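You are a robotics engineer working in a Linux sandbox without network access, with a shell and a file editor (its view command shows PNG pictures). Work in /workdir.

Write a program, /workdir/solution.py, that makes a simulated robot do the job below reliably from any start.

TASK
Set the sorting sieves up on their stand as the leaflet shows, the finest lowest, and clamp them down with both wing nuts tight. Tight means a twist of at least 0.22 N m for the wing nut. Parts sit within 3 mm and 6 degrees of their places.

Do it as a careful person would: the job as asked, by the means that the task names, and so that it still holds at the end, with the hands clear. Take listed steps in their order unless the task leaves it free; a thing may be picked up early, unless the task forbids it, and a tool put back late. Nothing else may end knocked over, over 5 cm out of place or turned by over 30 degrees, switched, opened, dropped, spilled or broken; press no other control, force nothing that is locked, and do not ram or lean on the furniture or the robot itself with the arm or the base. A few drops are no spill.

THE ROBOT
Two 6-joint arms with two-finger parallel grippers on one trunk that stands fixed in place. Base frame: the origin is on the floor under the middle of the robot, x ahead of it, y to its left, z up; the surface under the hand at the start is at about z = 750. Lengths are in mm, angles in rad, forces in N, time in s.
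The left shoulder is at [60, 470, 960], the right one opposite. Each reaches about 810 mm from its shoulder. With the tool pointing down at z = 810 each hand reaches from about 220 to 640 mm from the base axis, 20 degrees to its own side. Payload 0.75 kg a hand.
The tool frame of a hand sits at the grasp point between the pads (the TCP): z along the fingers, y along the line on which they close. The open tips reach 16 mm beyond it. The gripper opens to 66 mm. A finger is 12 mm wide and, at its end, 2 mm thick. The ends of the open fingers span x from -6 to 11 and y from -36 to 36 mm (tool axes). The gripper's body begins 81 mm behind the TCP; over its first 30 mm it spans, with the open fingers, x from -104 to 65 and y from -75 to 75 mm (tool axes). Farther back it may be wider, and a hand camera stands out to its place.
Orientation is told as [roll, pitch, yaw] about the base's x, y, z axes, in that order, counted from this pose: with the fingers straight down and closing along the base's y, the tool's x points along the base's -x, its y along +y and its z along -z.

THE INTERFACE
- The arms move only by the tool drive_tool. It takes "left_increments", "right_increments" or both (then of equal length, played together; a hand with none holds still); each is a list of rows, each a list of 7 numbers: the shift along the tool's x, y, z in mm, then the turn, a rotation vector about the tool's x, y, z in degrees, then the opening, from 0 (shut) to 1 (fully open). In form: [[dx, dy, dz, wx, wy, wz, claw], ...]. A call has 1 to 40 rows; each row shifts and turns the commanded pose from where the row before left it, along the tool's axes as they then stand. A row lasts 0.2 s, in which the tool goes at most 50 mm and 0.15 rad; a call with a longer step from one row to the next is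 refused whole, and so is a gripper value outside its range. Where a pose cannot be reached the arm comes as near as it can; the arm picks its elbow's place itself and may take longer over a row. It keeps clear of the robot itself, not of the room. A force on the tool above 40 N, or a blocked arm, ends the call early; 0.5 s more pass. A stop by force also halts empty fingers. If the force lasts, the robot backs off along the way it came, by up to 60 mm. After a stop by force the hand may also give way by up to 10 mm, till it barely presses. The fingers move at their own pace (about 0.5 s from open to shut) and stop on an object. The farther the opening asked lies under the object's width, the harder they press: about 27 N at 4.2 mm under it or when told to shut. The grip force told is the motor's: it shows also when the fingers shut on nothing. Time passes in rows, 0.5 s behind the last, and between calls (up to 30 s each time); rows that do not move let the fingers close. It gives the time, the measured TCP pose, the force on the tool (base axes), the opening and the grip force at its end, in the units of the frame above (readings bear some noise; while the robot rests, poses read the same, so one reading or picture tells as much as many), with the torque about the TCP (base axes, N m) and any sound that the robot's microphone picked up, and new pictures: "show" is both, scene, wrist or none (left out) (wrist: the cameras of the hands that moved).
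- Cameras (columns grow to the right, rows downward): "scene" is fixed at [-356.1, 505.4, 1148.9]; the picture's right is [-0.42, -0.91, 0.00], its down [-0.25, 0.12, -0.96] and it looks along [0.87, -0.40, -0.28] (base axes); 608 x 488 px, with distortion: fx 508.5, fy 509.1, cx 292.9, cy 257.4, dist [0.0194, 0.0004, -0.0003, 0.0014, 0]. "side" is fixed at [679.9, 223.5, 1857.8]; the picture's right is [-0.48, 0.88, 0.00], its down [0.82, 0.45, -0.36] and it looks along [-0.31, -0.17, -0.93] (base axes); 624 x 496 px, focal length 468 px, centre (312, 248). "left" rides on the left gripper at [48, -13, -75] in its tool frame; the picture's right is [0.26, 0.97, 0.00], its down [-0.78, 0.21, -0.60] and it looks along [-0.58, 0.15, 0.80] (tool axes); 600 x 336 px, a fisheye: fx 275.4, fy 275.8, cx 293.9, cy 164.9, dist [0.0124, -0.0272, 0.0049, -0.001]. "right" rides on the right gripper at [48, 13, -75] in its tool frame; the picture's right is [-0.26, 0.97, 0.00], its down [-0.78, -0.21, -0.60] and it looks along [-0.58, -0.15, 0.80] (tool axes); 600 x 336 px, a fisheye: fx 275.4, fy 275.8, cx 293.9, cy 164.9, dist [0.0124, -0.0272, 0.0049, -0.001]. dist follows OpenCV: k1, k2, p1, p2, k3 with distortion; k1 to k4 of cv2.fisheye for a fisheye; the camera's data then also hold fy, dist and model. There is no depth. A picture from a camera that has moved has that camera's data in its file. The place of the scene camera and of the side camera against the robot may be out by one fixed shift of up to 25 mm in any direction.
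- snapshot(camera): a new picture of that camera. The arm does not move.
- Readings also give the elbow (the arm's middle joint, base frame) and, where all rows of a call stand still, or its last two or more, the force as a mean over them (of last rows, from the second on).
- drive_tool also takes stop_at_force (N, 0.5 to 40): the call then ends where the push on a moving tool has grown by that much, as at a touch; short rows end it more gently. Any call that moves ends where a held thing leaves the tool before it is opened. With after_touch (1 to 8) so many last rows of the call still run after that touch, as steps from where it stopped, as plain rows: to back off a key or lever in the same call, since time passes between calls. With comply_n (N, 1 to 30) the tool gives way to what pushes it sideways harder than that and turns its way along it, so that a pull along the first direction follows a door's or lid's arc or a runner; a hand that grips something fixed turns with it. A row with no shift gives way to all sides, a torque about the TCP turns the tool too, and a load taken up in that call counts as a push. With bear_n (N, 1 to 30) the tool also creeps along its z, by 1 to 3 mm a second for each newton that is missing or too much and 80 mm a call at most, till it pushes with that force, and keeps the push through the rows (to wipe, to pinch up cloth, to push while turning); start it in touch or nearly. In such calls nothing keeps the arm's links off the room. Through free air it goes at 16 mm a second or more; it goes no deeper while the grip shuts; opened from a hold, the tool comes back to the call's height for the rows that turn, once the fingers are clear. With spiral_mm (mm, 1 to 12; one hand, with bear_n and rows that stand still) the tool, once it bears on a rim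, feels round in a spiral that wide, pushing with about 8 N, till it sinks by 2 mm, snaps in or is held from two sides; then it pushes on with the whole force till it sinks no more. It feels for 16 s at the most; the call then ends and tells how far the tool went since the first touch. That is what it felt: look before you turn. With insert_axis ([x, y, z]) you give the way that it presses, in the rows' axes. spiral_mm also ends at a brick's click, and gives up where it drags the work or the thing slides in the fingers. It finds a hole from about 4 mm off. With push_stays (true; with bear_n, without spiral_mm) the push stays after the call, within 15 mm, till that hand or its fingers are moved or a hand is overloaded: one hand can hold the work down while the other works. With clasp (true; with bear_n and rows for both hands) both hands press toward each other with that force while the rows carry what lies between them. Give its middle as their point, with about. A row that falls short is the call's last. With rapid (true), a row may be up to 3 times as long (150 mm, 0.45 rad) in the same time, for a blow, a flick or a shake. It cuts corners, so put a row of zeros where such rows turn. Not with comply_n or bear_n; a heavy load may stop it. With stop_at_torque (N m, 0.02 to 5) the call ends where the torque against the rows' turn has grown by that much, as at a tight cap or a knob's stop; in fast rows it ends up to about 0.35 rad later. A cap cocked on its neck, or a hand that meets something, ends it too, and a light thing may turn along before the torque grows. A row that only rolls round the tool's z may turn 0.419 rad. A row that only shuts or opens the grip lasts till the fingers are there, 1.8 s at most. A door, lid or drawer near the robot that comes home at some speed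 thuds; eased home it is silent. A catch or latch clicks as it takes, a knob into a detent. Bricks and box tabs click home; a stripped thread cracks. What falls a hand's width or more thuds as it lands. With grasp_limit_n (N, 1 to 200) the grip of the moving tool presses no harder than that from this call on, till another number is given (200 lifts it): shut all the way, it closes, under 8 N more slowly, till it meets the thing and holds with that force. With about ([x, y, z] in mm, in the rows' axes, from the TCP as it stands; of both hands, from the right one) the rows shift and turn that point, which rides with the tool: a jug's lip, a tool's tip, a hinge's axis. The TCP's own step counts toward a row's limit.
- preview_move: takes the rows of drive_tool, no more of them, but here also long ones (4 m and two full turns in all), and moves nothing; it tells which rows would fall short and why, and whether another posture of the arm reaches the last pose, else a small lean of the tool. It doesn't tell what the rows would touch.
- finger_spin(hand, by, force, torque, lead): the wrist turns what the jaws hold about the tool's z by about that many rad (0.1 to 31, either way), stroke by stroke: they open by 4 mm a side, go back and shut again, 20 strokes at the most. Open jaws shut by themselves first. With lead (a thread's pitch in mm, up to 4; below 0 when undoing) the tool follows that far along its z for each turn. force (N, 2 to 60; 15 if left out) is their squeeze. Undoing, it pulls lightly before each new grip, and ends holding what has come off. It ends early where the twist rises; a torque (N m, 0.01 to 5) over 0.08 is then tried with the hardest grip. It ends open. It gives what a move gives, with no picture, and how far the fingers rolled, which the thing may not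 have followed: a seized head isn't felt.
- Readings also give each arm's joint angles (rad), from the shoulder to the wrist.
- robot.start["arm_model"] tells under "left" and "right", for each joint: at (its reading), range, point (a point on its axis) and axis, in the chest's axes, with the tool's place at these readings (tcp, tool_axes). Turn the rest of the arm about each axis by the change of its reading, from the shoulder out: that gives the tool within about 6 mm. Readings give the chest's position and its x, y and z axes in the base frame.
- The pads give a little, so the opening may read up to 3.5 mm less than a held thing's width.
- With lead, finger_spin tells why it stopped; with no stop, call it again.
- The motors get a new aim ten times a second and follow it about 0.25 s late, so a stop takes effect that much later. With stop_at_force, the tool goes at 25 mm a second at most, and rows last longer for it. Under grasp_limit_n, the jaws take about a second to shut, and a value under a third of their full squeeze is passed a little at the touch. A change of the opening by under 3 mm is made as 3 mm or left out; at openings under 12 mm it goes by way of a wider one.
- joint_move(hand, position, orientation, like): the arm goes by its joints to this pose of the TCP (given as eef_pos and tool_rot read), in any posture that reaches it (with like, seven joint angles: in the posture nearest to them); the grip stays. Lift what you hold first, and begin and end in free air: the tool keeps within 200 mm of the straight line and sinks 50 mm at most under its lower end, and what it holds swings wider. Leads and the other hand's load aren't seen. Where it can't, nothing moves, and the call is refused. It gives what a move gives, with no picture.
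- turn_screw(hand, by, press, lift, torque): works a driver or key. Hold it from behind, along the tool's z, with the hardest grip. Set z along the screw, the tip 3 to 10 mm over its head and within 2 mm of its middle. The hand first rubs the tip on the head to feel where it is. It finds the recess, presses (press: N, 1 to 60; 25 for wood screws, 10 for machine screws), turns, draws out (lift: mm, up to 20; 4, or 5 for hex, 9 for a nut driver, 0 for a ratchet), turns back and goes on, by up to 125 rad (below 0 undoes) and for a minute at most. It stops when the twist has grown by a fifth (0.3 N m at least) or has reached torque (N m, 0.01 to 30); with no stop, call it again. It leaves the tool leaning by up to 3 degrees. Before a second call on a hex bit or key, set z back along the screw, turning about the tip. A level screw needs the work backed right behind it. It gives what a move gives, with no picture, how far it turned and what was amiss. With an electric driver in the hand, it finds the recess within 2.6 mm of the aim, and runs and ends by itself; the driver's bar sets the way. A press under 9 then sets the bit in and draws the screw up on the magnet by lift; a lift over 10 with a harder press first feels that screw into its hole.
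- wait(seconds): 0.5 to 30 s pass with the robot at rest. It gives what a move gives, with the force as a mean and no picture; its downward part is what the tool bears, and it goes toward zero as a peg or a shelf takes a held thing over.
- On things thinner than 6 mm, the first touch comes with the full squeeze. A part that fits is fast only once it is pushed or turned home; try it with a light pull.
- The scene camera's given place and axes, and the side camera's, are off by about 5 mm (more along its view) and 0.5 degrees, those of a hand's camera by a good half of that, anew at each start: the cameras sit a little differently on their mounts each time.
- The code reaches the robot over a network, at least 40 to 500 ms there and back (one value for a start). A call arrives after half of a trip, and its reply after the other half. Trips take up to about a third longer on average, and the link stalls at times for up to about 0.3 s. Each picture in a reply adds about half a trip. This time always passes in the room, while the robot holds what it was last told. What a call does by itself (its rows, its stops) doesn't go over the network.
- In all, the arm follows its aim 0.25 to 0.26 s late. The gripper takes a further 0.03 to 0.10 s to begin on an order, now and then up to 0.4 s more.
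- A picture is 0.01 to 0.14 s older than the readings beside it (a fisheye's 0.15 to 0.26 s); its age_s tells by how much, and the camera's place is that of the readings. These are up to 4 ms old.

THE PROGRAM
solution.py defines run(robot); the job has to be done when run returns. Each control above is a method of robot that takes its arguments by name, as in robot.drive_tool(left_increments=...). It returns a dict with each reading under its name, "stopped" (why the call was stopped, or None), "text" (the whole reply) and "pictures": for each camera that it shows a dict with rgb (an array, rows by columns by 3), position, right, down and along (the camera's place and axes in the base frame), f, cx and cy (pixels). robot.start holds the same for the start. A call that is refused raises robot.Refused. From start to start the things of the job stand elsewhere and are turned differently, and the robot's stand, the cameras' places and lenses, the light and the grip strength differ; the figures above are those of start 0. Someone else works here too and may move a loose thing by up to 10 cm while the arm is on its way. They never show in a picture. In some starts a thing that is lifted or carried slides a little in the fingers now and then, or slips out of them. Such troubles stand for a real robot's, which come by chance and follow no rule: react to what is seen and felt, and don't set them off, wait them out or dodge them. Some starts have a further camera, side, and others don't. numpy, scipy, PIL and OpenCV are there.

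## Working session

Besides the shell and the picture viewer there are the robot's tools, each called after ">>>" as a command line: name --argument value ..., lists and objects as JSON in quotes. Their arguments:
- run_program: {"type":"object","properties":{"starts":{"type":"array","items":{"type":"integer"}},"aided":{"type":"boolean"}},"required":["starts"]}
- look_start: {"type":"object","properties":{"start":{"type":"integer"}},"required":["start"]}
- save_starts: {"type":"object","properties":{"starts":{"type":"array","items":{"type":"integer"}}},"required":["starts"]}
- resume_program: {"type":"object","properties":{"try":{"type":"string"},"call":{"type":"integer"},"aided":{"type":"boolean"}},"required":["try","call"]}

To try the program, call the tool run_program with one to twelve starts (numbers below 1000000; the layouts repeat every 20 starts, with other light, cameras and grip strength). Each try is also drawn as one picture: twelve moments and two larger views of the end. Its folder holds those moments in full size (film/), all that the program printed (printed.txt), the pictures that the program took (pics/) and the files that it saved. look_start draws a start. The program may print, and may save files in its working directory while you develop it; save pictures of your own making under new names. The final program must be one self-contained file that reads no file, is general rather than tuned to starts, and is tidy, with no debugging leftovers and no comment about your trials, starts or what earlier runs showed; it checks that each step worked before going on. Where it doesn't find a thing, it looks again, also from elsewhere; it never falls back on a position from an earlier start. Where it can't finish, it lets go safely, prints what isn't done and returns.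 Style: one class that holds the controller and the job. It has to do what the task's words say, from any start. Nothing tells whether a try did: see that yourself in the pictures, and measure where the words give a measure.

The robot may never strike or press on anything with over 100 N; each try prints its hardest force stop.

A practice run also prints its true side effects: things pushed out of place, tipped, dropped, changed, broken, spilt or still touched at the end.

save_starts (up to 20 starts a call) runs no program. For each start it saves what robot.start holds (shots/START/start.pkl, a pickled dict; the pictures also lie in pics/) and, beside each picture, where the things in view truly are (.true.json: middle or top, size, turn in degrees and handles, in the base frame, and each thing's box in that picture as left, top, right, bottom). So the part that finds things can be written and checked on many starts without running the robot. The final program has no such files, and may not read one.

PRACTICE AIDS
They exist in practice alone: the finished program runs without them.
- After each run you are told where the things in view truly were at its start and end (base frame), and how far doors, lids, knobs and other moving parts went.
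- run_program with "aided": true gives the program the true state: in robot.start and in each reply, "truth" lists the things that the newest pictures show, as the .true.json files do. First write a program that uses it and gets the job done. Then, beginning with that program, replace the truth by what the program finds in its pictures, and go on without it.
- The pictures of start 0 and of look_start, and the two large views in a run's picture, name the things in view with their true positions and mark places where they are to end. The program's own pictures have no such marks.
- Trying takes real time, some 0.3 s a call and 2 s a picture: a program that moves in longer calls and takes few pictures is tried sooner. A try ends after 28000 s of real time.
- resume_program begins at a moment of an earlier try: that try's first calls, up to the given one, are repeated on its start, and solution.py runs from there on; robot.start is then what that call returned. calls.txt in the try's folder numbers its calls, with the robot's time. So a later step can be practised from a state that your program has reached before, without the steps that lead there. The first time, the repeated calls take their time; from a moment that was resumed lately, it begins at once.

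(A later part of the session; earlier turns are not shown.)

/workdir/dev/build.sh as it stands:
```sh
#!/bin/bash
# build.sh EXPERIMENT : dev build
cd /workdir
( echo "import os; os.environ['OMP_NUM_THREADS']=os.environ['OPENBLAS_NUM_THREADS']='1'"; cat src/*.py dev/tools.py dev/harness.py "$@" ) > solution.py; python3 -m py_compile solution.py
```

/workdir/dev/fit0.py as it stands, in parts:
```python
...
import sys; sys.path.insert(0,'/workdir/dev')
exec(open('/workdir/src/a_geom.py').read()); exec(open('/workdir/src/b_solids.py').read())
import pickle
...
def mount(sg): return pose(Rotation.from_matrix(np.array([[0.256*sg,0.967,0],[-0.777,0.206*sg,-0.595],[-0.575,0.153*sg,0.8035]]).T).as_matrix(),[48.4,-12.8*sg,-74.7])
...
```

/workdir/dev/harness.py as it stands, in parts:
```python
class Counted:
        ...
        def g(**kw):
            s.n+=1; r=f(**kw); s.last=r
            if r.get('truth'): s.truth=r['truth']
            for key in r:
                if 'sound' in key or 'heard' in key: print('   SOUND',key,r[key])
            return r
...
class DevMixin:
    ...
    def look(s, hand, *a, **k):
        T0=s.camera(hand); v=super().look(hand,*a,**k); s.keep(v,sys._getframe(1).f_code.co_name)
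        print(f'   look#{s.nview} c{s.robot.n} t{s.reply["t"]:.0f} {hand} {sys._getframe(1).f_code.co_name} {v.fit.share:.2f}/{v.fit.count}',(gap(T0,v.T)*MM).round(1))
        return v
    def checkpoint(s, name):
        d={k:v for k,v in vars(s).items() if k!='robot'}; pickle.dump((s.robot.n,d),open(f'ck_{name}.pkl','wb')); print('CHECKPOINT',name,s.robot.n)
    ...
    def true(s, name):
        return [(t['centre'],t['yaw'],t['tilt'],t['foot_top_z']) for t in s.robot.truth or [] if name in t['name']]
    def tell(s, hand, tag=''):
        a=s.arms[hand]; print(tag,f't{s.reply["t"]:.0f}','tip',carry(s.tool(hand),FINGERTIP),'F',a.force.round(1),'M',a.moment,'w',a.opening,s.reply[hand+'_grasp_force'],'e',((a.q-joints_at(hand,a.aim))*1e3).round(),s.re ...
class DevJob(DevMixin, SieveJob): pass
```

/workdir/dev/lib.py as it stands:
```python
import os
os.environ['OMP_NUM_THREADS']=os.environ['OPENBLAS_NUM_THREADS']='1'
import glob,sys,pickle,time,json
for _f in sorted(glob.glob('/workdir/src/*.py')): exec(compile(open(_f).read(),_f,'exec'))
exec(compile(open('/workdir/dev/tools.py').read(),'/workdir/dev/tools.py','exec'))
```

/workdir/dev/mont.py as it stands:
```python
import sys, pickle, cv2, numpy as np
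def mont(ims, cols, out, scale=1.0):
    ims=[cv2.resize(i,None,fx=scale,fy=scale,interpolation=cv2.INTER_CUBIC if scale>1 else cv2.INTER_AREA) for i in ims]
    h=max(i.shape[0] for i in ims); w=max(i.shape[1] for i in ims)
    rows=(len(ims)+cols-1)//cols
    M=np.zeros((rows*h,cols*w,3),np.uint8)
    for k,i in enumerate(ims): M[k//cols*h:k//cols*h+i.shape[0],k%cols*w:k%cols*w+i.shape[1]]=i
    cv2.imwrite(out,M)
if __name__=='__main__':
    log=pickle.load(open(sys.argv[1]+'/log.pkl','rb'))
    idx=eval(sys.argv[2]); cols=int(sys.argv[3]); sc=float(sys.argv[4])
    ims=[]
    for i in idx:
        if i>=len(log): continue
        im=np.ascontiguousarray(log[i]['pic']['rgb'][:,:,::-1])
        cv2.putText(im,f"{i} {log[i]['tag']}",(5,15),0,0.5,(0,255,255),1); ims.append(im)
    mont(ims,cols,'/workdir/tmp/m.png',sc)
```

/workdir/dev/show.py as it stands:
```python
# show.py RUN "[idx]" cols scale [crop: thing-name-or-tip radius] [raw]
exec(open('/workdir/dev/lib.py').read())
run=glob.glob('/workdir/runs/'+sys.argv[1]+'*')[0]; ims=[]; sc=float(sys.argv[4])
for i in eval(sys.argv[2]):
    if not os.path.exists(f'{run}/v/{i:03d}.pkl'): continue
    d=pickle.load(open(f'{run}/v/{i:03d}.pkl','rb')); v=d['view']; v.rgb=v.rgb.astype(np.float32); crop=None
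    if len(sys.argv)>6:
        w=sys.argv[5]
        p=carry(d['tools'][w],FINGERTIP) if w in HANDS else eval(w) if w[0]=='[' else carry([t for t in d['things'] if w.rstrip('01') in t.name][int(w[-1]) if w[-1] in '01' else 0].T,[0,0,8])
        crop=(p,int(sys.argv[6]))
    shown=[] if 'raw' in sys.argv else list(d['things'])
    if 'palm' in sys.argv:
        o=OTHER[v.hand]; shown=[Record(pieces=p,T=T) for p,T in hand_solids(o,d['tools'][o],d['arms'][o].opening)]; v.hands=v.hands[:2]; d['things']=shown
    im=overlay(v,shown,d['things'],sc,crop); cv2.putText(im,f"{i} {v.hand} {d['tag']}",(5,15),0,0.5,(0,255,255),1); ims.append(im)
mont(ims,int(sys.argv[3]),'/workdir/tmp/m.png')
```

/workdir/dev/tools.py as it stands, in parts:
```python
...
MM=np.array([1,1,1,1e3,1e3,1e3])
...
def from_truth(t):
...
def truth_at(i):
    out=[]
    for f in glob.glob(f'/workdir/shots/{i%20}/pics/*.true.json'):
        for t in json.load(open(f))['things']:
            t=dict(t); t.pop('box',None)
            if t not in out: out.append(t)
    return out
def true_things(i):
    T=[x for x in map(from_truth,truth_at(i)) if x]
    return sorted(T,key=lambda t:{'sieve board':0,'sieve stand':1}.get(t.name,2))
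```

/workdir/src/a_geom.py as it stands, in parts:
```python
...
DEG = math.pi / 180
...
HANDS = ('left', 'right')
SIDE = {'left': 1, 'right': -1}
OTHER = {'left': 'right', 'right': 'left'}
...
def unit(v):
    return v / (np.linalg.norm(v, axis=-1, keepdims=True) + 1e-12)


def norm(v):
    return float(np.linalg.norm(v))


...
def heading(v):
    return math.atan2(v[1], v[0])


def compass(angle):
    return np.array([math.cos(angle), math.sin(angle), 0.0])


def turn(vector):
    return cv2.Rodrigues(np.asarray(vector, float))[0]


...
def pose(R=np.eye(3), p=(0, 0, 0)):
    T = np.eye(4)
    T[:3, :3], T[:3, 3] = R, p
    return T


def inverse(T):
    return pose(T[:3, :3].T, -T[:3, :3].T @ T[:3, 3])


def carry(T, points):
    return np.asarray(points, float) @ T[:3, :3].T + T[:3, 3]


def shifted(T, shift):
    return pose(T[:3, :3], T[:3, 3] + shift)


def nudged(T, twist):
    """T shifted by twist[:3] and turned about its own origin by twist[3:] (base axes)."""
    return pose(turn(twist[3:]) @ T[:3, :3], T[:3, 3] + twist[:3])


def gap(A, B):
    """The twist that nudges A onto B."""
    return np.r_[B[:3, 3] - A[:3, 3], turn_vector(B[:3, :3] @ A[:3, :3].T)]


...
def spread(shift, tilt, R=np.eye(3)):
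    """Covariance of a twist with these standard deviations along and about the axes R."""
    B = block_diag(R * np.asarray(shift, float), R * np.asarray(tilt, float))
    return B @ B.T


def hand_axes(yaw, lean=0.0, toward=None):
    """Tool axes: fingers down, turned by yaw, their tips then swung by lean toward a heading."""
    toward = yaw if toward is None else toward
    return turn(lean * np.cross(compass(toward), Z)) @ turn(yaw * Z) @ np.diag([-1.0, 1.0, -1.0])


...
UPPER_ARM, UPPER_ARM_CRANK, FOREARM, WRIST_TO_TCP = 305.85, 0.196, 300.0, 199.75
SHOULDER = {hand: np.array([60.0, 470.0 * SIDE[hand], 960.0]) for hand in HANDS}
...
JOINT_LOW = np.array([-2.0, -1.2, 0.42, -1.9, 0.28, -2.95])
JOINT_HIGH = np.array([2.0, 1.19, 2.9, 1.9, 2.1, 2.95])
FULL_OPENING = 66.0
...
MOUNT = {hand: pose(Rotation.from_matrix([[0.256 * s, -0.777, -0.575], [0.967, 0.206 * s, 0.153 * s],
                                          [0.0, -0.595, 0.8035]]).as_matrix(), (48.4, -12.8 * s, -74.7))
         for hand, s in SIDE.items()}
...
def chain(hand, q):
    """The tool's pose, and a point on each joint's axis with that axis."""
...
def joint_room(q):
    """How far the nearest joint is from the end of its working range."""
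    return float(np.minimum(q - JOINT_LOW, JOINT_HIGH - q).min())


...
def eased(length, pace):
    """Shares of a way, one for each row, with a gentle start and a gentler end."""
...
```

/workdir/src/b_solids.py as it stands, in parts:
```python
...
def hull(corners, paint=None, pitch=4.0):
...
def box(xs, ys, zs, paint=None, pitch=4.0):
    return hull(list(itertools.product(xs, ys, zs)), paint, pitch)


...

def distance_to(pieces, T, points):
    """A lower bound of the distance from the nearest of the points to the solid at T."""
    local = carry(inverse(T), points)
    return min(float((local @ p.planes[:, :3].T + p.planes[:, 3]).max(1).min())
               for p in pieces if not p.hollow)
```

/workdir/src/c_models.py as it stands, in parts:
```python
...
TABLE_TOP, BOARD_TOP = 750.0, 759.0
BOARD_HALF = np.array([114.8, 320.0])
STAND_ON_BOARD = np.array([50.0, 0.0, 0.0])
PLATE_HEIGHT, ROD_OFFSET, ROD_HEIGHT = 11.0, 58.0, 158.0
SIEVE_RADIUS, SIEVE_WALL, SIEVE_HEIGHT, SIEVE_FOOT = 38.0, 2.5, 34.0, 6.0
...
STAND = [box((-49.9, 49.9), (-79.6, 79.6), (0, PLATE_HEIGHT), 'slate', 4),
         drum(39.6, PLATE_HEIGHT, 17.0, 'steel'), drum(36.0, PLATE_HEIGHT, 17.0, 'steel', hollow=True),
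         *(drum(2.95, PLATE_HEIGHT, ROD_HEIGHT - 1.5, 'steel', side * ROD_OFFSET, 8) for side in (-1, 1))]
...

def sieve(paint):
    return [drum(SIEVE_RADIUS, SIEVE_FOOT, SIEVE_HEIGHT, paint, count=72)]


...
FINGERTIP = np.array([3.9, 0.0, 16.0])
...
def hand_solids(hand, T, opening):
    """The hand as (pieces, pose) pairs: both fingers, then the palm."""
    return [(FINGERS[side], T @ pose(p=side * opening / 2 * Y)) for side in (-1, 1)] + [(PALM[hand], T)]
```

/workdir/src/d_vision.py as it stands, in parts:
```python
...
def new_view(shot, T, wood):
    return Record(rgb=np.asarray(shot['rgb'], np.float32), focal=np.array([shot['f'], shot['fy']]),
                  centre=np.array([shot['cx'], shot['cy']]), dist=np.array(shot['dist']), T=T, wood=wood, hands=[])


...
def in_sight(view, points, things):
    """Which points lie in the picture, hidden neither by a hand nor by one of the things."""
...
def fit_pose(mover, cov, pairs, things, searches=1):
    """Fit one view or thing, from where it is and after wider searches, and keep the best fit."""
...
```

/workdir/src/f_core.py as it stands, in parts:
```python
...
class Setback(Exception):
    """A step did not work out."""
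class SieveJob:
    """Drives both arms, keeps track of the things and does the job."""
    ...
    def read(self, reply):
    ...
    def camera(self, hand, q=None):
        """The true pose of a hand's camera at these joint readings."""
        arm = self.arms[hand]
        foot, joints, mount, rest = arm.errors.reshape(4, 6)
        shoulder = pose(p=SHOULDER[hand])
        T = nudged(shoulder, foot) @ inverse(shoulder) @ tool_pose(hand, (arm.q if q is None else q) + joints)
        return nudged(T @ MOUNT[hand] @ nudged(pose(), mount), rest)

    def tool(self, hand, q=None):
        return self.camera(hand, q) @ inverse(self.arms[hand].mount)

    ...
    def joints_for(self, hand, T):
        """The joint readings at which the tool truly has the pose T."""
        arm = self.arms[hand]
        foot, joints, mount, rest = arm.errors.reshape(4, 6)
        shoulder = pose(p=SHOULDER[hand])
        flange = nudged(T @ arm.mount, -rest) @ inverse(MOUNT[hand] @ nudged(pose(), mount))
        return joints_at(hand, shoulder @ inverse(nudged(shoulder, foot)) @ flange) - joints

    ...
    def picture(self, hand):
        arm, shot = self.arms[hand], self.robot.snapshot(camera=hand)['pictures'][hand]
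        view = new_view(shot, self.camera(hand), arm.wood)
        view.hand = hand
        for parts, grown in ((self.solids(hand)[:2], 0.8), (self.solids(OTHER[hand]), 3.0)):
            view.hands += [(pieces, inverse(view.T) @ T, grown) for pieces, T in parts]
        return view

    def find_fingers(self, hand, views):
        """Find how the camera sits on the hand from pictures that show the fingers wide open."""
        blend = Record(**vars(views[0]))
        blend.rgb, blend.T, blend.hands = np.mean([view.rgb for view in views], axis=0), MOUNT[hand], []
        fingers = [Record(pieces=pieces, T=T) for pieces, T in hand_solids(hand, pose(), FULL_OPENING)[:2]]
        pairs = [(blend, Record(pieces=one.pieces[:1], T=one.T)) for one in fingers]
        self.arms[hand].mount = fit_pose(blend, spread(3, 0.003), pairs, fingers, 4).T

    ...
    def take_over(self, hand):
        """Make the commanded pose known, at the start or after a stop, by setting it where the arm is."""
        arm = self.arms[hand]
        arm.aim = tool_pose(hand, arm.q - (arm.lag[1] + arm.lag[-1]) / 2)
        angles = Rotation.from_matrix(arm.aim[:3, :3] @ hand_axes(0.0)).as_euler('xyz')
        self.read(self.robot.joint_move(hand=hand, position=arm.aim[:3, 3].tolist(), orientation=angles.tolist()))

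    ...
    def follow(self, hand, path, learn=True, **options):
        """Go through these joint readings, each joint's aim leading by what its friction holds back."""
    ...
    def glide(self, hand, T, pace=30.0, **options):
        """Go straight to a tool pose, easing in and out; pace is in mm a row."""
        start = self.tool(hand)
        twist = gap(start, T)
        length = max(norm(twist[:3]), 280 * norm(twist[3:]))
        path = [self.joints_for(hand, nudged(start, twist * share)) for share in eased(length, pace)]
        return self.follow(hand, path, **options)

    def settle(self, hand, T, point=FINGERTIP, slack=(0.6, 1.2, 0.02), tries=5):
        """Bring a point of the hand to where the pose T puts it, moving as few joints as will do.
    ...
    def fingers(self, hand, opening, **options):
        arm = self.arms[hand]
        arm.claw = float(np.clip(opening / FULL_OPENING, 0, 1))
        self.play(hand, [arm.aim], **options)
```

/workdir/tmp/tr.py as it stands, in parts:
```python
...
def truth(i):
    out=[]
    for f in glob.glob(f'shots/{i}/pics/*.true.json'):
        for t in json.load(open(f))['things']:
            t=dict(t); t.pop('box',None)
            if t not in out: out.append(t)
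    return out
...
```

```bash
cd /workdir
python3 - <<'EOF'
import re
s=open('/workdir/src/b_solids.py').read()
i=s.index('def distance_to')
s=s[:i]+'''def half_sphere(step):
    rings = [(up, 4 * max(1, round(math.pi / 2 / step * math.cos(up)))) for up in np.arange(0, 1.56, step)]
    return np.array([Z] + [math.cos(up) * compass(2 * math.pi * k / count) + math.sin(up) * Z
                           for up, count in rings for k in range(count)])


WAYS = half_sphere(7.5 * DEG)


def span(points, berth=0.0):
    """From where to where the points, with this berth round them, reach along each of WAYS."""
    along = points @ WAYS.T
    return np.array([[along.min(0) - berth, along.max(0) + berth]], np.float32)


def extent(bodies, berth=0.0):
    """The spans of all pieces of these (pieces, pose) pairs."""
    return np.vstack([span(carry(T, piece.corners), berth)
                      for pieces, T in bodies for piece in pieces if not piece.hollow])


def clearance(a, b):
    """A lower bound of the distance between two extents."""
    return float(np.maximum(a[:, None, 0] - b[:, 1], b[:, 0] - a[:, None, 1]).max(2).min())


'''
open('/workdir/src/b_solids.py','w').write(s)
EOF
python3 - <<'EOF'
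exec(open('/workdir/dev/lib.py').read())
print(len(WAYS))
n,d=pickle.load(open('/workdir/runs/009_start19/ck_open.pkl','rb'))
for h,a in d['arms'].items():
    print(h,gap(MOUNT[h]@nudged(pose(),a.errors[12:18]),a.mount)*MM, a.errors[6:12]*1e3, np.sqrt(np.diag(a.cov))[12:18]*MM)
    print(gap(pose(),MOUNT[h]@nudged(pose(),a.errors[12:18])@inverse(a.mount))*MM)
T=true_things(19); S=extent([(t.pieces,t.T) for t in T])
t0=time.time()
for k in range(200): c=clearance(extent(hand_solids('left',pose(hand_axes(0),(400,0,900)),40)),S)
print(c,(time.time()-t0)/200,len(S))
for i in (0,1,13,16):
  st=[t for t in truth_at(i) if t['name']=='sieve board'][0]['centre']
  for t in truth_at(i):
    if not from_truth(t) and 'cord' not in t['name']: print(i,t['name'],np.array(t['centre'])-st,t['size'],t['yaw'],t['foot_top_z'])
  c=np.array([t['centre'] for t in truth_at(i) if 'cord' in t['name']])-st; print(c.min(0),c.max(0))
EOF
python3 dev/show.py 012 "[19,21]" 1 2 palm
```

```text
393
left [-0.16 -0.09 -1.22  5.14  5.94 -2.51] [-19.69   4.62  -4.    74.87   1.06  18.99] [0.9  1.1  1.2  2.2  4.01 4.92]
[-0.31  0.34  0.84 -5.14 -5.94  2.51]
right [-0.15 -0.13 -0.57  0.22  6.2  -3.43] [  5.53   2.63  -0.04 -25.04  15.39  30.49] [0.67 1.01 0.99 1.73 3.82 4.81]
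[-0.26 -0.04  0.25 -0.22 -6.2   3.43]
55.82662582397461 0.00038268446922302247 18
[167.  65.   0.] [191. 194.   4.]Traceback (most recent call last):
  File "<stdin>", line 15, in <module>
ValueError: operands could not be broadcast together with shapes (0,) (3,) 
```

View /workdir/tmp/m.png

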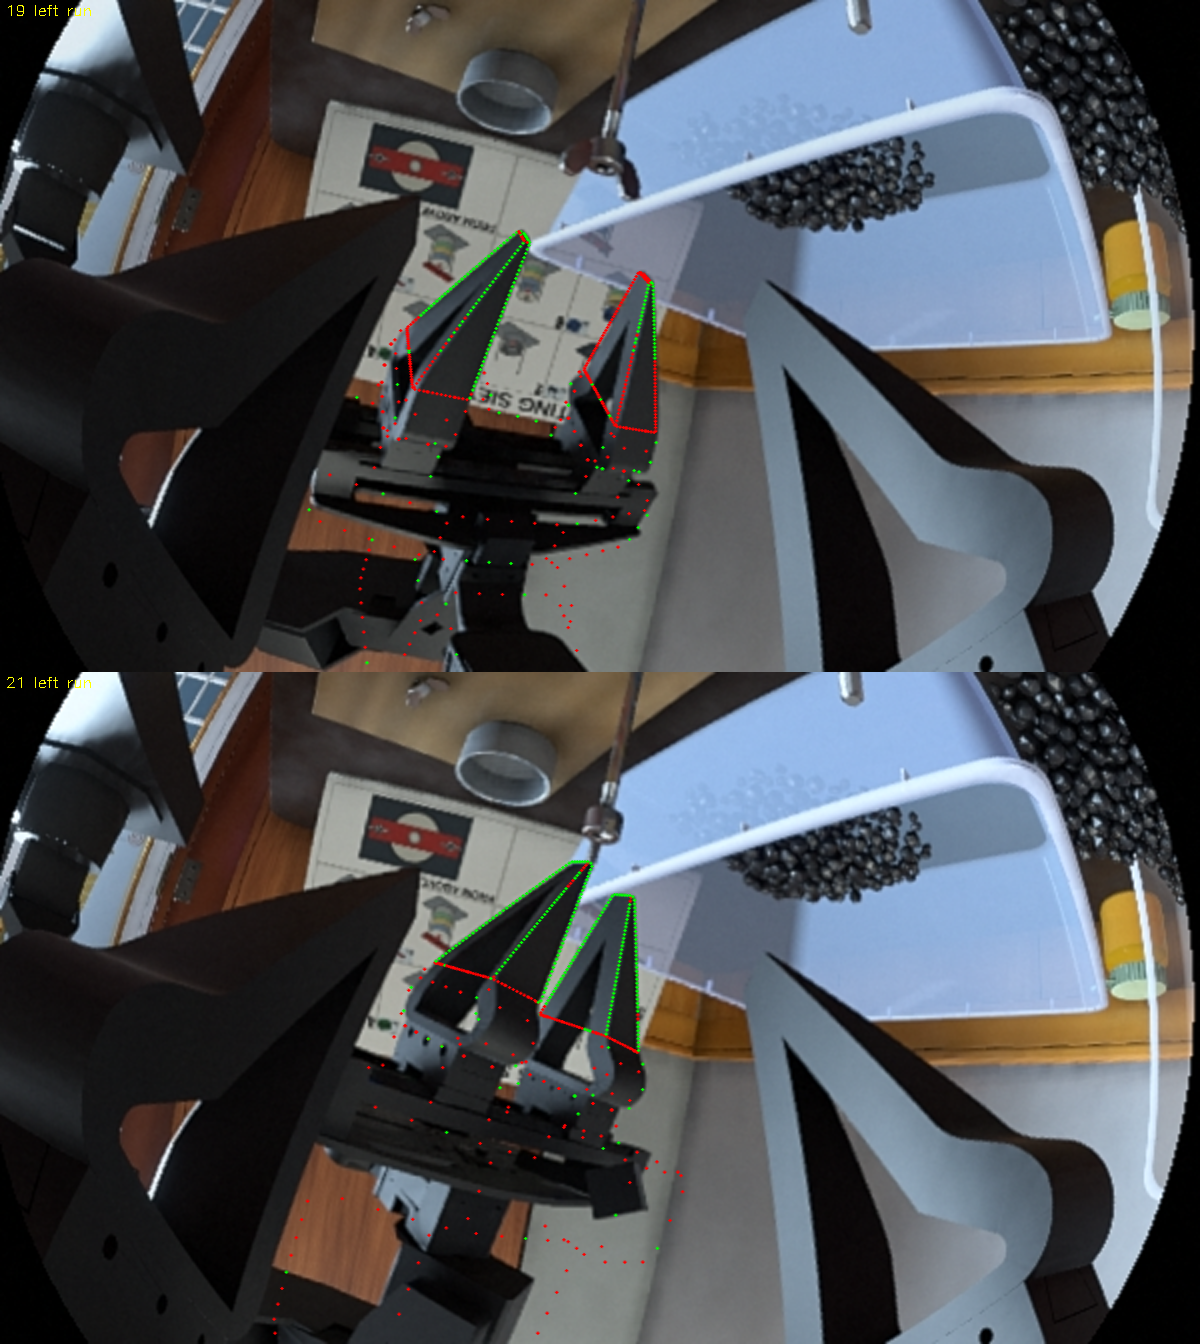

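```bash
cd /workdir && python3 - <<'EOF'
exec(open('/workdir/dev/lib.py').read())
import collections
D=collections.defaultdict(list)
for i in range(20):
  st=[t for t in truth_at(i) if t['name']=='sieve board'][0]['centre']
  for t in truth_at(i):
    if not from_truth(t): D[t['name']].append(np.r_[np.array(t['centre'])-st,t['size'],t['yaw'],t['foot_top_z']])
for k,v in D.items(): v=np.array(v); print(k,len(v),v.min(0),v.max(0))
EOF
ls runs/012_start19/film | head -30
```

```text
cord lock barrel 44 [170.  65.   4.  15.  16.  17. -33. 746. 767.] [192. 195.   4.  15.  16.  17. 134. 748. 769.]
cord lock plunger 39 [ 152.   66.    0.    9.    9.   12. -132.  747.  760.] [175. 252.   0.   9.   9.  12. 163. 748. 760.]
sieve leaflet 4 [ 125. -478.  129.  420.  193.  265. -165.  750. 1015.] [ 140. -470.  129.  420.  193.  265. -165.  750. 1015.]
frosted stock box 1 [ 291. -108.   66.  374.  349.  140.  -93.  750.  890.] [ 291. -108.   66.  374.  349.  140.  -93.  750.  890.]
00_90s.png
01_96s.png
02_102s.png
03_113s.png
04_121s.png
05_128s.png
06_135s.png
07_142s.png
08_150s.png
09_168s.png
10_178s.png
11_185s.png
```

View /workdir/runs/012_start19/film.png

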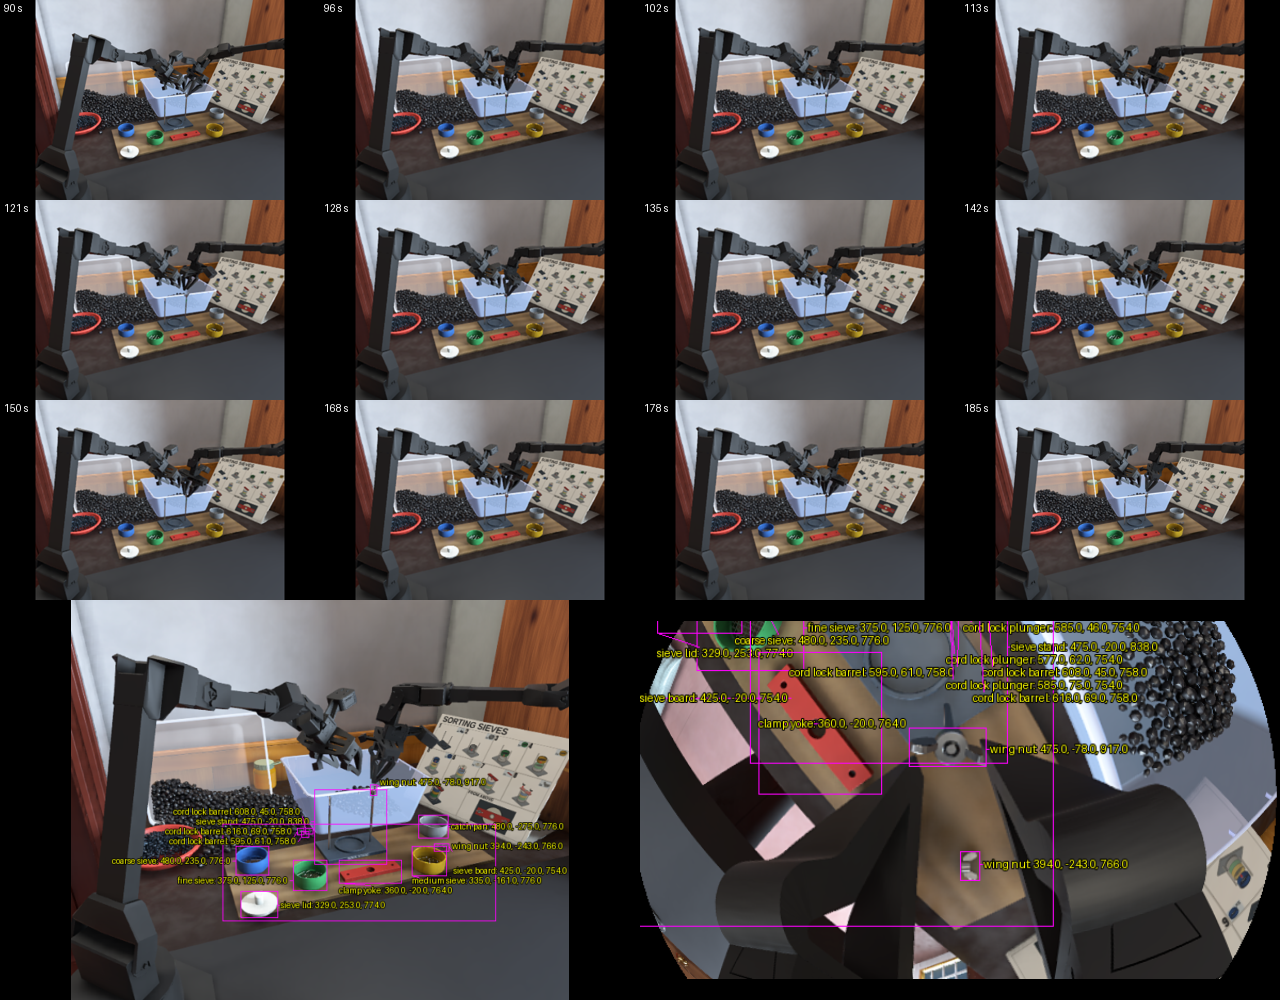

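```bash
cd /workdir && python3 - <<'EOF'
s=open('/workdir/src/c_models.py').read()
s=s.replace("PLATE_HEIGHT, ROD_OFFSET, ROD_HEIGHT = 11.0, 58.0, 158.0","PLATE_HEIGHT, ROD_OFFSET, ROD_HEIGHT = 11.5, 58.0, 158.0")
s=s.replace('''def sieve(paint):''','''# Round the board: the table, the board's body, and room left to the stock box and the goods
# behind it and to the leaflet beside it.
GROUND = [box((-900, 900), (-900, 900), (-60, TABLE_TOP - BOARD_TOP), pitch=999),
          box((-BOARD_HALF[0], BOARD_HALF[0]), (-BOARD_HALF[1], BOARD_HALF[1]), (-9, 0), pitch=999)]
SURROUNDINGS = [hull([(x, y, z) for x, y in ((106, -288), (126, 90), (480, 90), (480, -310)) for z in (0, 131)], pitch=999),
                hull([(x, y, z) for x, y in ((-100, -436), (-50, -622), (370, -514), (318, -320)) for z in (0, 256)], pitch=999),
                hull([(x, y, z) for x, z in ((135, 0), (135, 12), (400, 110), (400, 0)) for y in (60, 600)], pitch=999),
                box((70, 400), (340, 600), (0, 60), pitch=999)]
PLATFORM = [box((-300, 205), (-700, 700), (700, 835), pitch=999)]


def sieve(paint):''')
open('/workdir/src/c_models.py','w').write(s)
EOF
cat > src/e_plan.py <<'EOF'
# ---------------------------------------------------------------- planning

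OPENING = {'sieve': 26.0, 'lid': 40.0, 'yoke': 54.0, 'nut': 50.0}
HOVER = {'sieve': 14.0, 'lid': 14.0, 'yoke': 29.0, 'nut': 14.0}
APPROACH = 45.0


def upright(p, yaw=0.0):
    return pose(turn(yaw * Z), p)


def tips_at(point, R):
    return pose(R, np.asarray(point, float) - R @ FINGERTIP)


def grasps(kind):
    """Tool poses, in a part's own frame, that hold it, each with how little it is liked."""
    for lean in np.arange(-50, 51, 10) * DEG:
        if kind == 'sieve':
            for side in (-1, 1):
                point = (9 * math.sin(lean), side * (SIEVE_RADIUS - 1.5), SIEVE_HEIGHT - 15 * math.cos(lean))
                yield tips_at(point, hand_axes(0.0, lean)), lean ** 2
        elif kind == 'lid':
            R = hand_axes(0.0, lean)
            yield tips_at(20 * Z + 4 * R[:, 2], R), lean ** 2
        elif kind == 'yoke':
            for along in (-30, 0, 30):
                point = (0, along, 1.5 + 5 * abs(math.sin(lean)))
                yield tips_at(point, hand_axes(90 * DEG, lean)), lean ** 2 + (along / 50) ** 2
    if kind == 'nut':
        for lean in np.arange(-90, 91, 10) * DEG:
            R = hand_axes(90 * DEG, lean)
            yield tips_at(14 * Z + 6 * R[:, 2], R), lean ** 2


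def alike(kind, T):
    """The poses in which a part fills the same room as at T."""
    count = 24 if kind in ('sieve', 'lid') else 2
    return [T @ upright((0, 0, 0), 2 * math.pi * k / count) for k in range(count)]


def backed_off(T, distance=APPROACH):
    """The tool pose from which T is approached: back along the fingers and up."""
    return shifted(T, distance * unit(Z - T[:3, 2]))


def within_reach(hand, T):
    return norm(T[:3, 3] - WRIST_TO_TCP * T[:3, 2] - SHOULDER[hand]) < UPPER_ARM + FOREARM + 25


def strain(q):
    """How awkward a posture is: without end outside the joints' ranges, great near their ends."""
    if joint_room(q) < 0:
        return math.inf
    return float(np.exp(-np.minimum(q - JOINT_LOW, JOINT_HIGH - q) / [0.1, 0.1, 0.35, 0.2, 0.2, 0.1]).sum())


def stride(a, b):
    """The length of a move between two postures, in mm of the hand's way or their like in turning."""
    return norm((b - a) * [500, 500, 400, 280, 280, 280])


def stopovers(q):
    """Postures above q and nearer to the shoulder, in which the hand points much the same way."""
    yield q
    for up, back in itertools.product((0.08, 0.16, 0.26, 0.38), (0.0, 0.25, 0.6)):
        pitch = (up - 0.5 * back) * math.cos(q[3])
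        yield np.clip(q + [0, -up - 0.6 * back, back, 0, pitch, 0], JOINT_LOW, JOINT_HIGH)


def paced(postures, pace):
    """One posture for each row along a way through these."""
    marks = np.cumsum([0] + [stride(a, b) + 1e-6 for a, b in zip(postures, postures[1:])])
    at = eased(marks[-1], pace) * marks[-1]
    return list(np.stack([np.interp(at, marks, joint) for joint in np.transpose(postures)], 1))


EOF
cat > src/g_move.py <<'EOF'

    # ------------------------------------------------------------ finding ways

    def arm_extent(self, hand, q, opening=None):
        """The room that an arm takes: fingers, palm, links, and what it holds."""
        arm, T = self.arms[hand], self.tool(hand, q)
        *fingers, palm = hand_solids(hand, T, arm.opening if opening is None else opening)
        joints = chain(hand, q + arm.errors[6:12])[1]
        held = [(arm.held.pieces, T @ arm.grip)] if arm.held and opening is None else []
        return np.vstack([extent(fingers + held), extent([palm], 5), span(joints[1:3], 45), span(joints[2:4], 42)])

    def room_extent(self, without=()):
        """The room that the things take; the table and the board come first."""
        things = [(thing.pieces, thing.T) for thing in self.things[1:] if not any(thing is one for one in without)]
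        return extent([(GROUND + SURROUNDINGS, self.board.T), (PLATFORM, pose())] + things)

    def effort(self, hand, T, opening, room):
        """How awkward it is to come to the tool pose T and work there."""
        if not within_reach(hand, T):
            return math.inf
        total = 0.0
        for there in (T, backed_off(T)):
            q = self.joints_for(hand, there)
            total += strain(q) / 2
            if total == math.inf:
                break
            arm = self.arm_extent(hand, q, opening)
            free = min(clearance(arm, room[2:]), clearance(arm[6:], room[:2]))
            total += math.exp(-free / 6) if free > 0.5 else math.inf
        return total

    def route(self, hand, goal, room):
        """A clear way to a posture, as the postures along it, or None."""
        def free(q):
            return clearance(self.arm_extent(hand, q), room)

        def is_clear(a, b):
            key = a.tobytes() + b.tobytes()
            if key not in checked:
                steps = np.linspace(a, b, 2 + int(stride(a, b) / 22))
                checked[key] = all(free(q) > min(15, *(there - 1 + 0.1 * stride(q, end) for end, there in ends))
                                   for q in steps)
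            return checked[key]

        start, checked = self.arms[hand].q, {}
        ends = [(start, free(start)), (goal, max(free(goal), 0))]
        ways = [[start, a, b, goal] for a in stopovers(start) for b in stopovers(goal)]
        ways.sort(key=lambda way: sum(map(stride, way, way[1:])))
        return next((way for way in ways if all(is_clear(way[k], way[k + 1]) for k in (2, 0, 1))), None)

    def travel(self, hand, T, pace=44.0):
        """Go to a tool pose round all obstacles; the other arm makes way if it has to."""
        goal, other, held = self.joints_for(hand, T), OTHER[hand], [self.arms[hand].held]
        for last in (False, True):
            beside = self.arm_extent(other, self.arms[other].q) + np.float32([[-8], [8]])
            way = self.route(hand, goal, np.vstack([self.room_extent(held), beside]))
            if way:
                stopped = self.follow(hand, paced(way, pace))
                if stopped:
                    raise Setback(f'the {hand} arm was stopped: {stopped}')
                return
            if last or T is REST[hand]:
                raise Setback(f'no clear way for the {hand} arm')
            self.travel(other, REST[other])

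    def best_move(self, part, start, goals, hands=HANDS):
        """The easiest way for one hand to take a part from a start pose to one of the goals, or None."""
        room, best = self.room_extent([part]), Record(effort=math.inf)
        for hand, (grasp, dislike) in itertools.product(hands, sorted(grasps(part.kind), key=lambda g: g[1])):
            total, chosen = dislike, []
            for poses in (alike(part.kind, start), goals):
                if total < best.effort:
                    efforts = [self.effort(hand, T @ grasp, OPENING[part.kind], room) for T in poses]
                    total += min(efforts)
                    chosen.append(poses[int(np.argmin(efforts))])
            if total < best.effort:
                best = Record(effort=total, hand=hand, grasp=grasp, start=chosen[0], goal=chosen[1])
        return best if best.effort < math.inf else None

    def best_post(self, hand, part, goal, worker_poses):
        """The tool pose from which a hand best watches the other one bring a part to the goal."""
        arm, worker = self.arms[hand], OTHER[hand]
        room = np.vstack([self.room_extent([part]), extent([(part.pieces, shifted(goal, HOVER[part.kind] * Z))], 10)]
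                         + [self.arm_extent(worker, self.joints_for(worker, T), OPENING[part.kind])
                            + np.float32([[-20], [20]]) for T in worker_poses])
        placed = Record(pieces=part.pieces, T=shifted(goal, 8 * Z))
        target = carry(placed.T, 5 * Z)
        worker_eye = unit(carry(worker_poses[0], MOUNT[worker][:3, 3]) - target)
        blocking = [Record(pieces=pieces, T=T) for pieces, T in hand_solids(worker, shifted(worker_poses[0], 8 * Z), 20)]
        blocking += [thing for thing in self.things if thing is not part]
        marks = np.vstack([carry(placed.T, piece.edges[::4, 0]) for piece in part.pieces])
        plate = carry(self.stand.T, STAND[0].edges[::6, 0] + 12 * Z)
        options = []
        for toward, lean, roll, distance in itertools.product(
                np.arange(-10, 131, 20) * -SIDE[hand] * DEG, np.arange(15, 91, 15) * DEG,
                np.arange(-135, 181, 45) * DEG, (160, 200, 250)):
            R = hand_axes(toward + roll, lean, toward)
            sight = R @ unit(np.array([-0.42, 0.1 * SIDE[hand], 0.9]))
            T = pose(R, target - distance * sight - R @ arm.mount[:3, 3])
            if 0.2 < -sight[2] < 0.8 and within_reach(hand, T):
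                q = self.joints_for(hand, T)
                options.append((strain(q) + distance / 150 + 3 * (sight[2] + 0.4) ** 2 + (sight @ worker_eye) ** 4
                                + stride(q, arm.q) / 2000, q, T))
        best, view = (math.inf, None), Record(**vars(arm.view))
        view.hands = view.hands[:2]
        for cost, q, T in sorted(options, key=lambda option: option[0]):
            if cost >= best[0]:
                break
            if clearance(self.arm_extent(hand, q, FULL_OPENING), room) > 12:
                view.T = self.camera(hand, q)
                cost += 2 * (1 - in_sight(view, marks, blocking).mean()) + 1 - in_sight(view, plate, blocking).mean()
                best = min(best, (cost, T), key=lambda option: option[0])
        if best[1] is None:
            raise Setback(f'no place to watch from for the {hand} hand')
        return best[1]
EOF
cat > tmp/t_plan.py <<'EOF'
exec(open('/workdir/dev/lib.py').read())
KIND={'catch pan':'sieve','fine sieve':'sieve','medium sieve':'sieve','coarse sieve':'sieve','sieve lid':'lid','clamp yoke':'yoke','wing nut':'nut'}
H={'catch pan':12,'fine sieve':40,'medium sieve':68,'coarse sieve':96,'sieve lid':124,'clamp yoke':134}
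for i in eval(sys.argv[1]):
    st=pickle.load(open(f'/workdir/shots/{i}/start.pkl','rb'))
    j=SieveJob(Record(start=st,snapshot=lambda camera:st)); j.things=true_things(i); j.board,j.stand=j.things[:2]
    for h in HANDS: j.arms[h].view=j.picture(h)
    print('start',i,j.stand.T[:2,3])
    for p in j.things[2:]:
        p.kind=KIND[p.name]; t0=time.time()
        if p.kind=='nut':
            goals=[g for s in (-1,1) for g in alike('lid',j.stand.T@pose(p=(0,s*58,151)))]
            starts=[p.T] if p.truth['tilt']<10 else [pose(turn((p.truth['yaw']*DEG+f)*Z)@turn(90*DEG*X),p.truth['centre'])@pose(p=-9*Z) for f in (0,math.pi)]
        else: goals=alike(p.kind,j.stand.T@pose(p=H[p.name]*Z)); starts=[p.T]
        for s in starts:
            t0=time.time(); m=j.best_move(p,s,goals); t1=time.time()
            if not m: print('  ',p.name,'NONE',round(t1-t0,1)); continue
            G=m.goal@m.grasp
            try:
                P=j.best_post(OTHER[m.hand],p,m.goal,[G,backed_off(G)]); e=carry(P,MOUNT[OTHER[m.hand]][:3,3])-m.goal[:3,3]
                post=f'post d{norm(e):.0f} az{heading(e)/DEG:.0f} el{math.asin(unit(e)[2])/DEG:.0f}'
            except Setback as x: post='NOPOST'
            print('  ',p.name,m.hand,f'eff {m.effort:.2f} lean {math.acos(-G[2,2])/DEG:.0f} cam {"above" if G[2,0]>0 else "below"} {t1-t0:.1f}s',post,f'{time.time()-t1:.1f}s')
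EOF
python3 tmp/t_plan.py "[0,1,16,13]"
```

```text
Traceback (most recent call last):
  File "/workdir/tmp/t_plan.py", line 1, in <module>
    exec(open('/workdir/dev/lib.py').read())
    ~~~~^^^^^^^^^^^^^^^^^^^^^^^^^^^^^^^^^^^^
  File "<string>", line 4, in <module>
  File "/workdir/src/g_move.py", line 4
    def arm_extent(self, hand, q, opening=None):
IndentationError: unexpected indent
```

```bash
cd /workdir && cat > dev/lib.py <<'EOF'
import os
os.environ['OMP_NUM_THREADS']=os.environ['OPENBLAS_NUM_THREADS']='1'
import glob,sys,pickle,time,json
open('/workdir/tmp/all.py','w').write(''.join(open(_f).read() for _f in sorted(glob.glob('/workdir/src/*.py'))))
exec(compile(open('/workdir/tmp/all.py').read(),'/workdir/tmp/all.py','exec'))
exec(compile(open('/workdir/dev/tools.py').read(),'/workdir/dev/tools.py','exec'))
EOF
python3 - <<'EOF'
s=open('/workdir/src/f_core.py').read()
s=s.replace("""        view = new_view(shot, self.camera(hand), arm.wood)
""","""        view = arm.view = new_view(shot, self.camera(hand), arm.wood)
""")
open('/workdir/src/f_core.py','w').write(s)
s=open('/workdir/src/e_plan.py').read()
s=s.replace("APPROACH = 45.0\n","APPROACH = 45.0\nREST = {hand: pose(hand_axes(-0.5 * side), (320, 330 * side, 1000)) for hand, side in SIDE.items()}\n")
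open('/workdir/src/e_plan.py','w').write(s)
EOF
python3 tmp/t_plan.py "[0,1,16,13]"
```

```text
start 0 [475. -20.]
   catch pan right eff 1.07 lean 30 cam below 0.6s post d205 az96 el23 0.2s
   fine sieve left eff 1.23 lean 40 cam below 0.4s post d258 az-74 el39 0.4s
   medium sieve right eff 0.48 lean 10 cam above 0.5s post d204 az92 el18 0.3s
   coarse sieve left eff 0.57 lean 30 cam below 0.5s post d207 az-95 el32 0.3s
   sieve lid left eff 0.63 lean 30 cam above 0.2s post d167 az-95 el32 0.4s
   clamp yoke right eff 0.70 lean 20 cam above 0.1s post d205 az156 el26 0.6s
   wing nut right eff 2.13 lean 70 cam above 0.0s post d259 az83 el42 0.4s
   wing nut NONE 0.0
   wing nut right eff 1.40 lean 60 cam below 0.0s post d259 az83 el42 0.4s
   wing nut right eff 2.29 lean 70 cam above 0.0s post d259 az83 el42 0.4s
start 1 [575.  80.]
   catch pan NONE 0.2
   fine sieve left eff 1.14 lean 30 cam below 0.6s post d255 az-143 el24 0.1s
   medium sieve left eff 1.56 lean 40 cam below 0.3s post d258 az-79 el37 0.2s
   coarse sieve left eff 0.62 lean 30 cam below 0.3s post d205 az-96 el26 0.2s
   sieve lid left eff 0.65 lean 30 cam above 0.2s post d254 az-112 el18 0.2s
   clamp yoke left eff 1.61 lean 40 cam below 0.1s post d256 az-175 el31 0.3s
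   wing nut right eff 4.04 lean 90 cam below 0.0s post d209 az83 el43 0.4s
   wing nut right eff 2.21 lean 70 cam above 0.0s post d169 az83 el43 0.5s
   wing nut right eff 1.47 lean 50 cam above 0.1s post d169 az83 el43 0.4s
   wing nut right eff 1.59 lean 60 cam above 0.0s post d169 az83 el43 0.5s
start 16 [ 575. -120.]
   catch pan right eff 1.09 lean 30 cam below 0.4s post d255 az143 el24 0.1s
   fine sieve right eff 1.40 lean 40 cam above 0.3s post d255 az116 el23 0.1s
   medium sieve right eff 0.56 lean 20 cam below 0.4s post d254 az112 el18 0.1s
   coarse sieve right eff 0.55 lean 20 cam below 0.5s post d255 az96 el25 0.2s
   sieve lid right eff 2.53 lean 50 cam below 0.2s post d254 az112 el18 0.1s
   clamp yoke right eff 0.93 lean 30 cam above 0.1s post d256 az135 el31 0.3s
   wing nut right eff 0.43 lean 20 cam above 0.0s post d254 az132 el18 0.1s
   wing nut right eff 0.88 lean 40 cam above 0.0s post d255 az83 el24 0.1s
   wing nut right eff 1.51 lean 60 cam above 0.1s post d209 az103 el43 0.2s
start 13 [ 425. -120.]
   catch pan right eff 0.73 lean 0 cam below 0.5s post d258 az86 el38 0.2s
   fine sieve right eff 0.29 lean 0 cam below 0.8s post d255 az76 el23 0.2s
   medium sieve right eff 0.26 lean 0 cam below 0.4s post d254 az92 el18 0.3s
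   coarse sieve left eff 1.05 lean 40 cam below 0.5s post d207 az-95 el32 0.2s
   sieve lid left eff 1.05 lean 40 cam below 0.2s post d169 az-83 el43 0.3s
   clamp yoke right eff 0.20 lean 10 cam above 0.0s post d205 az156 el26 0.3s
   wing nut right eff 1.29 lean 30 cam above 0.1s post d165 az123 el26 0.3s
   wing nut right eff 1.51 lean 60 cam below 0.1s post d256 az66 el29 0.2s
   wing nut right eff 3.51 lean 90 cam below 0.0s post d259 az83 el42 0.2s
```

```bash
cd /workdir && cat > src/i_job.py <<'EOF'

    # ------------------------------------------------------------ fetching a part

    def pick(self, part, move):
        hand, arm = move.hand, self.arms[move.hand]
        part.T, arm.claw = move.start, 1.0
        self.travel(hand, backed_off(part.T @ move.grasp))
        fit = fit_pose(part, spread((3, 3, 0.3), (0.005, 0.005, 0.05 if part.kind in ('yoke', 'nut') else 1e-4)),
                       [(self.look(hand), part)], self.things, 2)
        print('part', gap(move.start, part.T), fit.share, fit.count)
        if fit.share < 0.5:
            raise Setback(f'the {part.name} is no longer where it was')
        T = part.T @ move.grasp
        self.fingers(hand, OPENING[part.kind])
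        self.glide(hand, T, 15)
        self.settle(hand, T, slack=(1.2, 1.5, 0.03), tries=3)
        self.fingers(hand, 0)
        arm.held, arm.grip = part, inverse(self.tool(hand)) @ part.T
        arm.grip[1, 3] = inverse(move.grasp)[1, 3]
        self.glide(hand, backed_off(T, 30), 15)

    def measure(self, hand, doubt):
        """See with both hands' cameras how the held part sits in the fingers."""
        arm = self.arms[hand]
        part = arm.held
        part.T = self.tool(hand) @ arm.grip
        fit = fit_pose(part, doubt, [(self.look(one), part) for one in HANDS], self.things, 3)
        arm.grip = inverse(self.tool(hand)) @ part.T
        return fit
EOF
cat >> dev/harness.py <<'EOF'
KIND={'catch pan':'sieve','fine sieve':'sieve','medium sieve':'sieve','coarse sieve':'sieve','sieve lid':'lid','clamp yoke':'yoke','wing nut':'nut'}
def truth_start(robot):
    import os
    j=DevJob(Counted(robot)); j.things=true_things(int(os.getcwd().split('start')[-1])); j.board,j.stand=j.anchors=j.things[:2]
    for p in j.things[2:]: p.kind=KIND[p.name]
    for h in HANDS: j.take_over(h)
    for h in HANDS:
        s=SIDE[h]; views=[]; b=j.board.T[:3,3]
        for p,R in (((310,s*170+b[1],1030),hand_axes(0,0)),((340,s*170+b[1],960),hand_axes(-s*70*DEG,15*DEG,-s*45*DEG)),((380,s*170+b[1],960),hand_axes(s*30*DEG,25*DEG,-s*50*DEG))):
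            j.glide(h,pose(R,p)); views.append(j.look(h))
        j.find_fingers(h,views); print(gap(MOUNT[h],j.arms[h].mount)*MM)
    return j
def tilt_of(T): return round(math.acos(min(1,T[2,2]))/DEG,1)
EOF
cat > dev/e8.py <<'EOF'
def run(robot):
    j=truth_start(robot); z=12
    for name in ('catch pan','fine sieve','medium sieve','coarse sieve','sieve lid'):
        p=[t for t in j.things if t.name==name][0]; print('=====',name)
        m=j.best_move(p,p.T,alike(p.kind,j.stand.T@pose(p=z*Z))); h=m.hand; o=OTHER[h]; a=j.arms[h]; G=m.goal@m.grasp
        print(h,'lean',180-tilt_of(G),'cam above' if G[2,0]>0 else 'cam below')
        P=j.best_post(o,p,m.goal,[G,backed_off(G),m.start@m.grasp]); j.arms[o].claw=1.; j.travel(o,P); j.look(o)
        j.pick(p,m); j.tell(h,'picked'); print(j.true(name))
        j.travel(h,shifted(m.goal,16*Z)@inverse(a.grip))
        if norm(gap(j.tool(o),P)[:3])>20: j.travel(o,P)
        def meas(d):
            T0=j.tool(h)@a.grip; f=j.measure(h,d); print('MEAS',gap(T0,p.T)*MM,round(f.share,2),f.count,'est',carry(p.T,[0,0,17 if p.kind=='sieve' else 15]),tilt_of(p.T),j.true(name))
        meas(spread(3,(.08,.08,1e-4)))
        for k in range(2):
            T=shifted(m.goal,9*Z)@inverse(a.grip)
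            if k==0: j.glide(h,T)
            n=j.robot.n; print('settle',j.settle(h,T,a.grip[:3,3]),j.robot.n-n)
            if k==0: meas(spread(1,(.02,.02,1e-4)))
        print(j.true(name)); j.checkpoint(name.split()[0]); 
        j.glide(h,shifted(m.goal,-1*Z)@inverse(a.grip),5,learn=False); j.tell(h,'down'); meas(spread(1.5,(.05,.05,1e-4)))
        j.take_over(h); j.fingers(h,OPENING[p.kind]); a.held=None; print('open',j.true(name)); j.glide(h,backed_off(j.tool(h)))
        p.T=m.goal; f=fit_pose(p,spread(1.5,(.05,.05,1e-4)),[(j.look(k),p) for k in HANDS],j.things,2)
        print('END',gap(m.goal,p.T)*MM,round(f.share,2),j.true(name),j.true('stand'))
        z=p.T[2,3]-759+28
    j.checkpoint('stack')
EOF
dev/build.sh dev/e8.py
```

```text
(no output)
```

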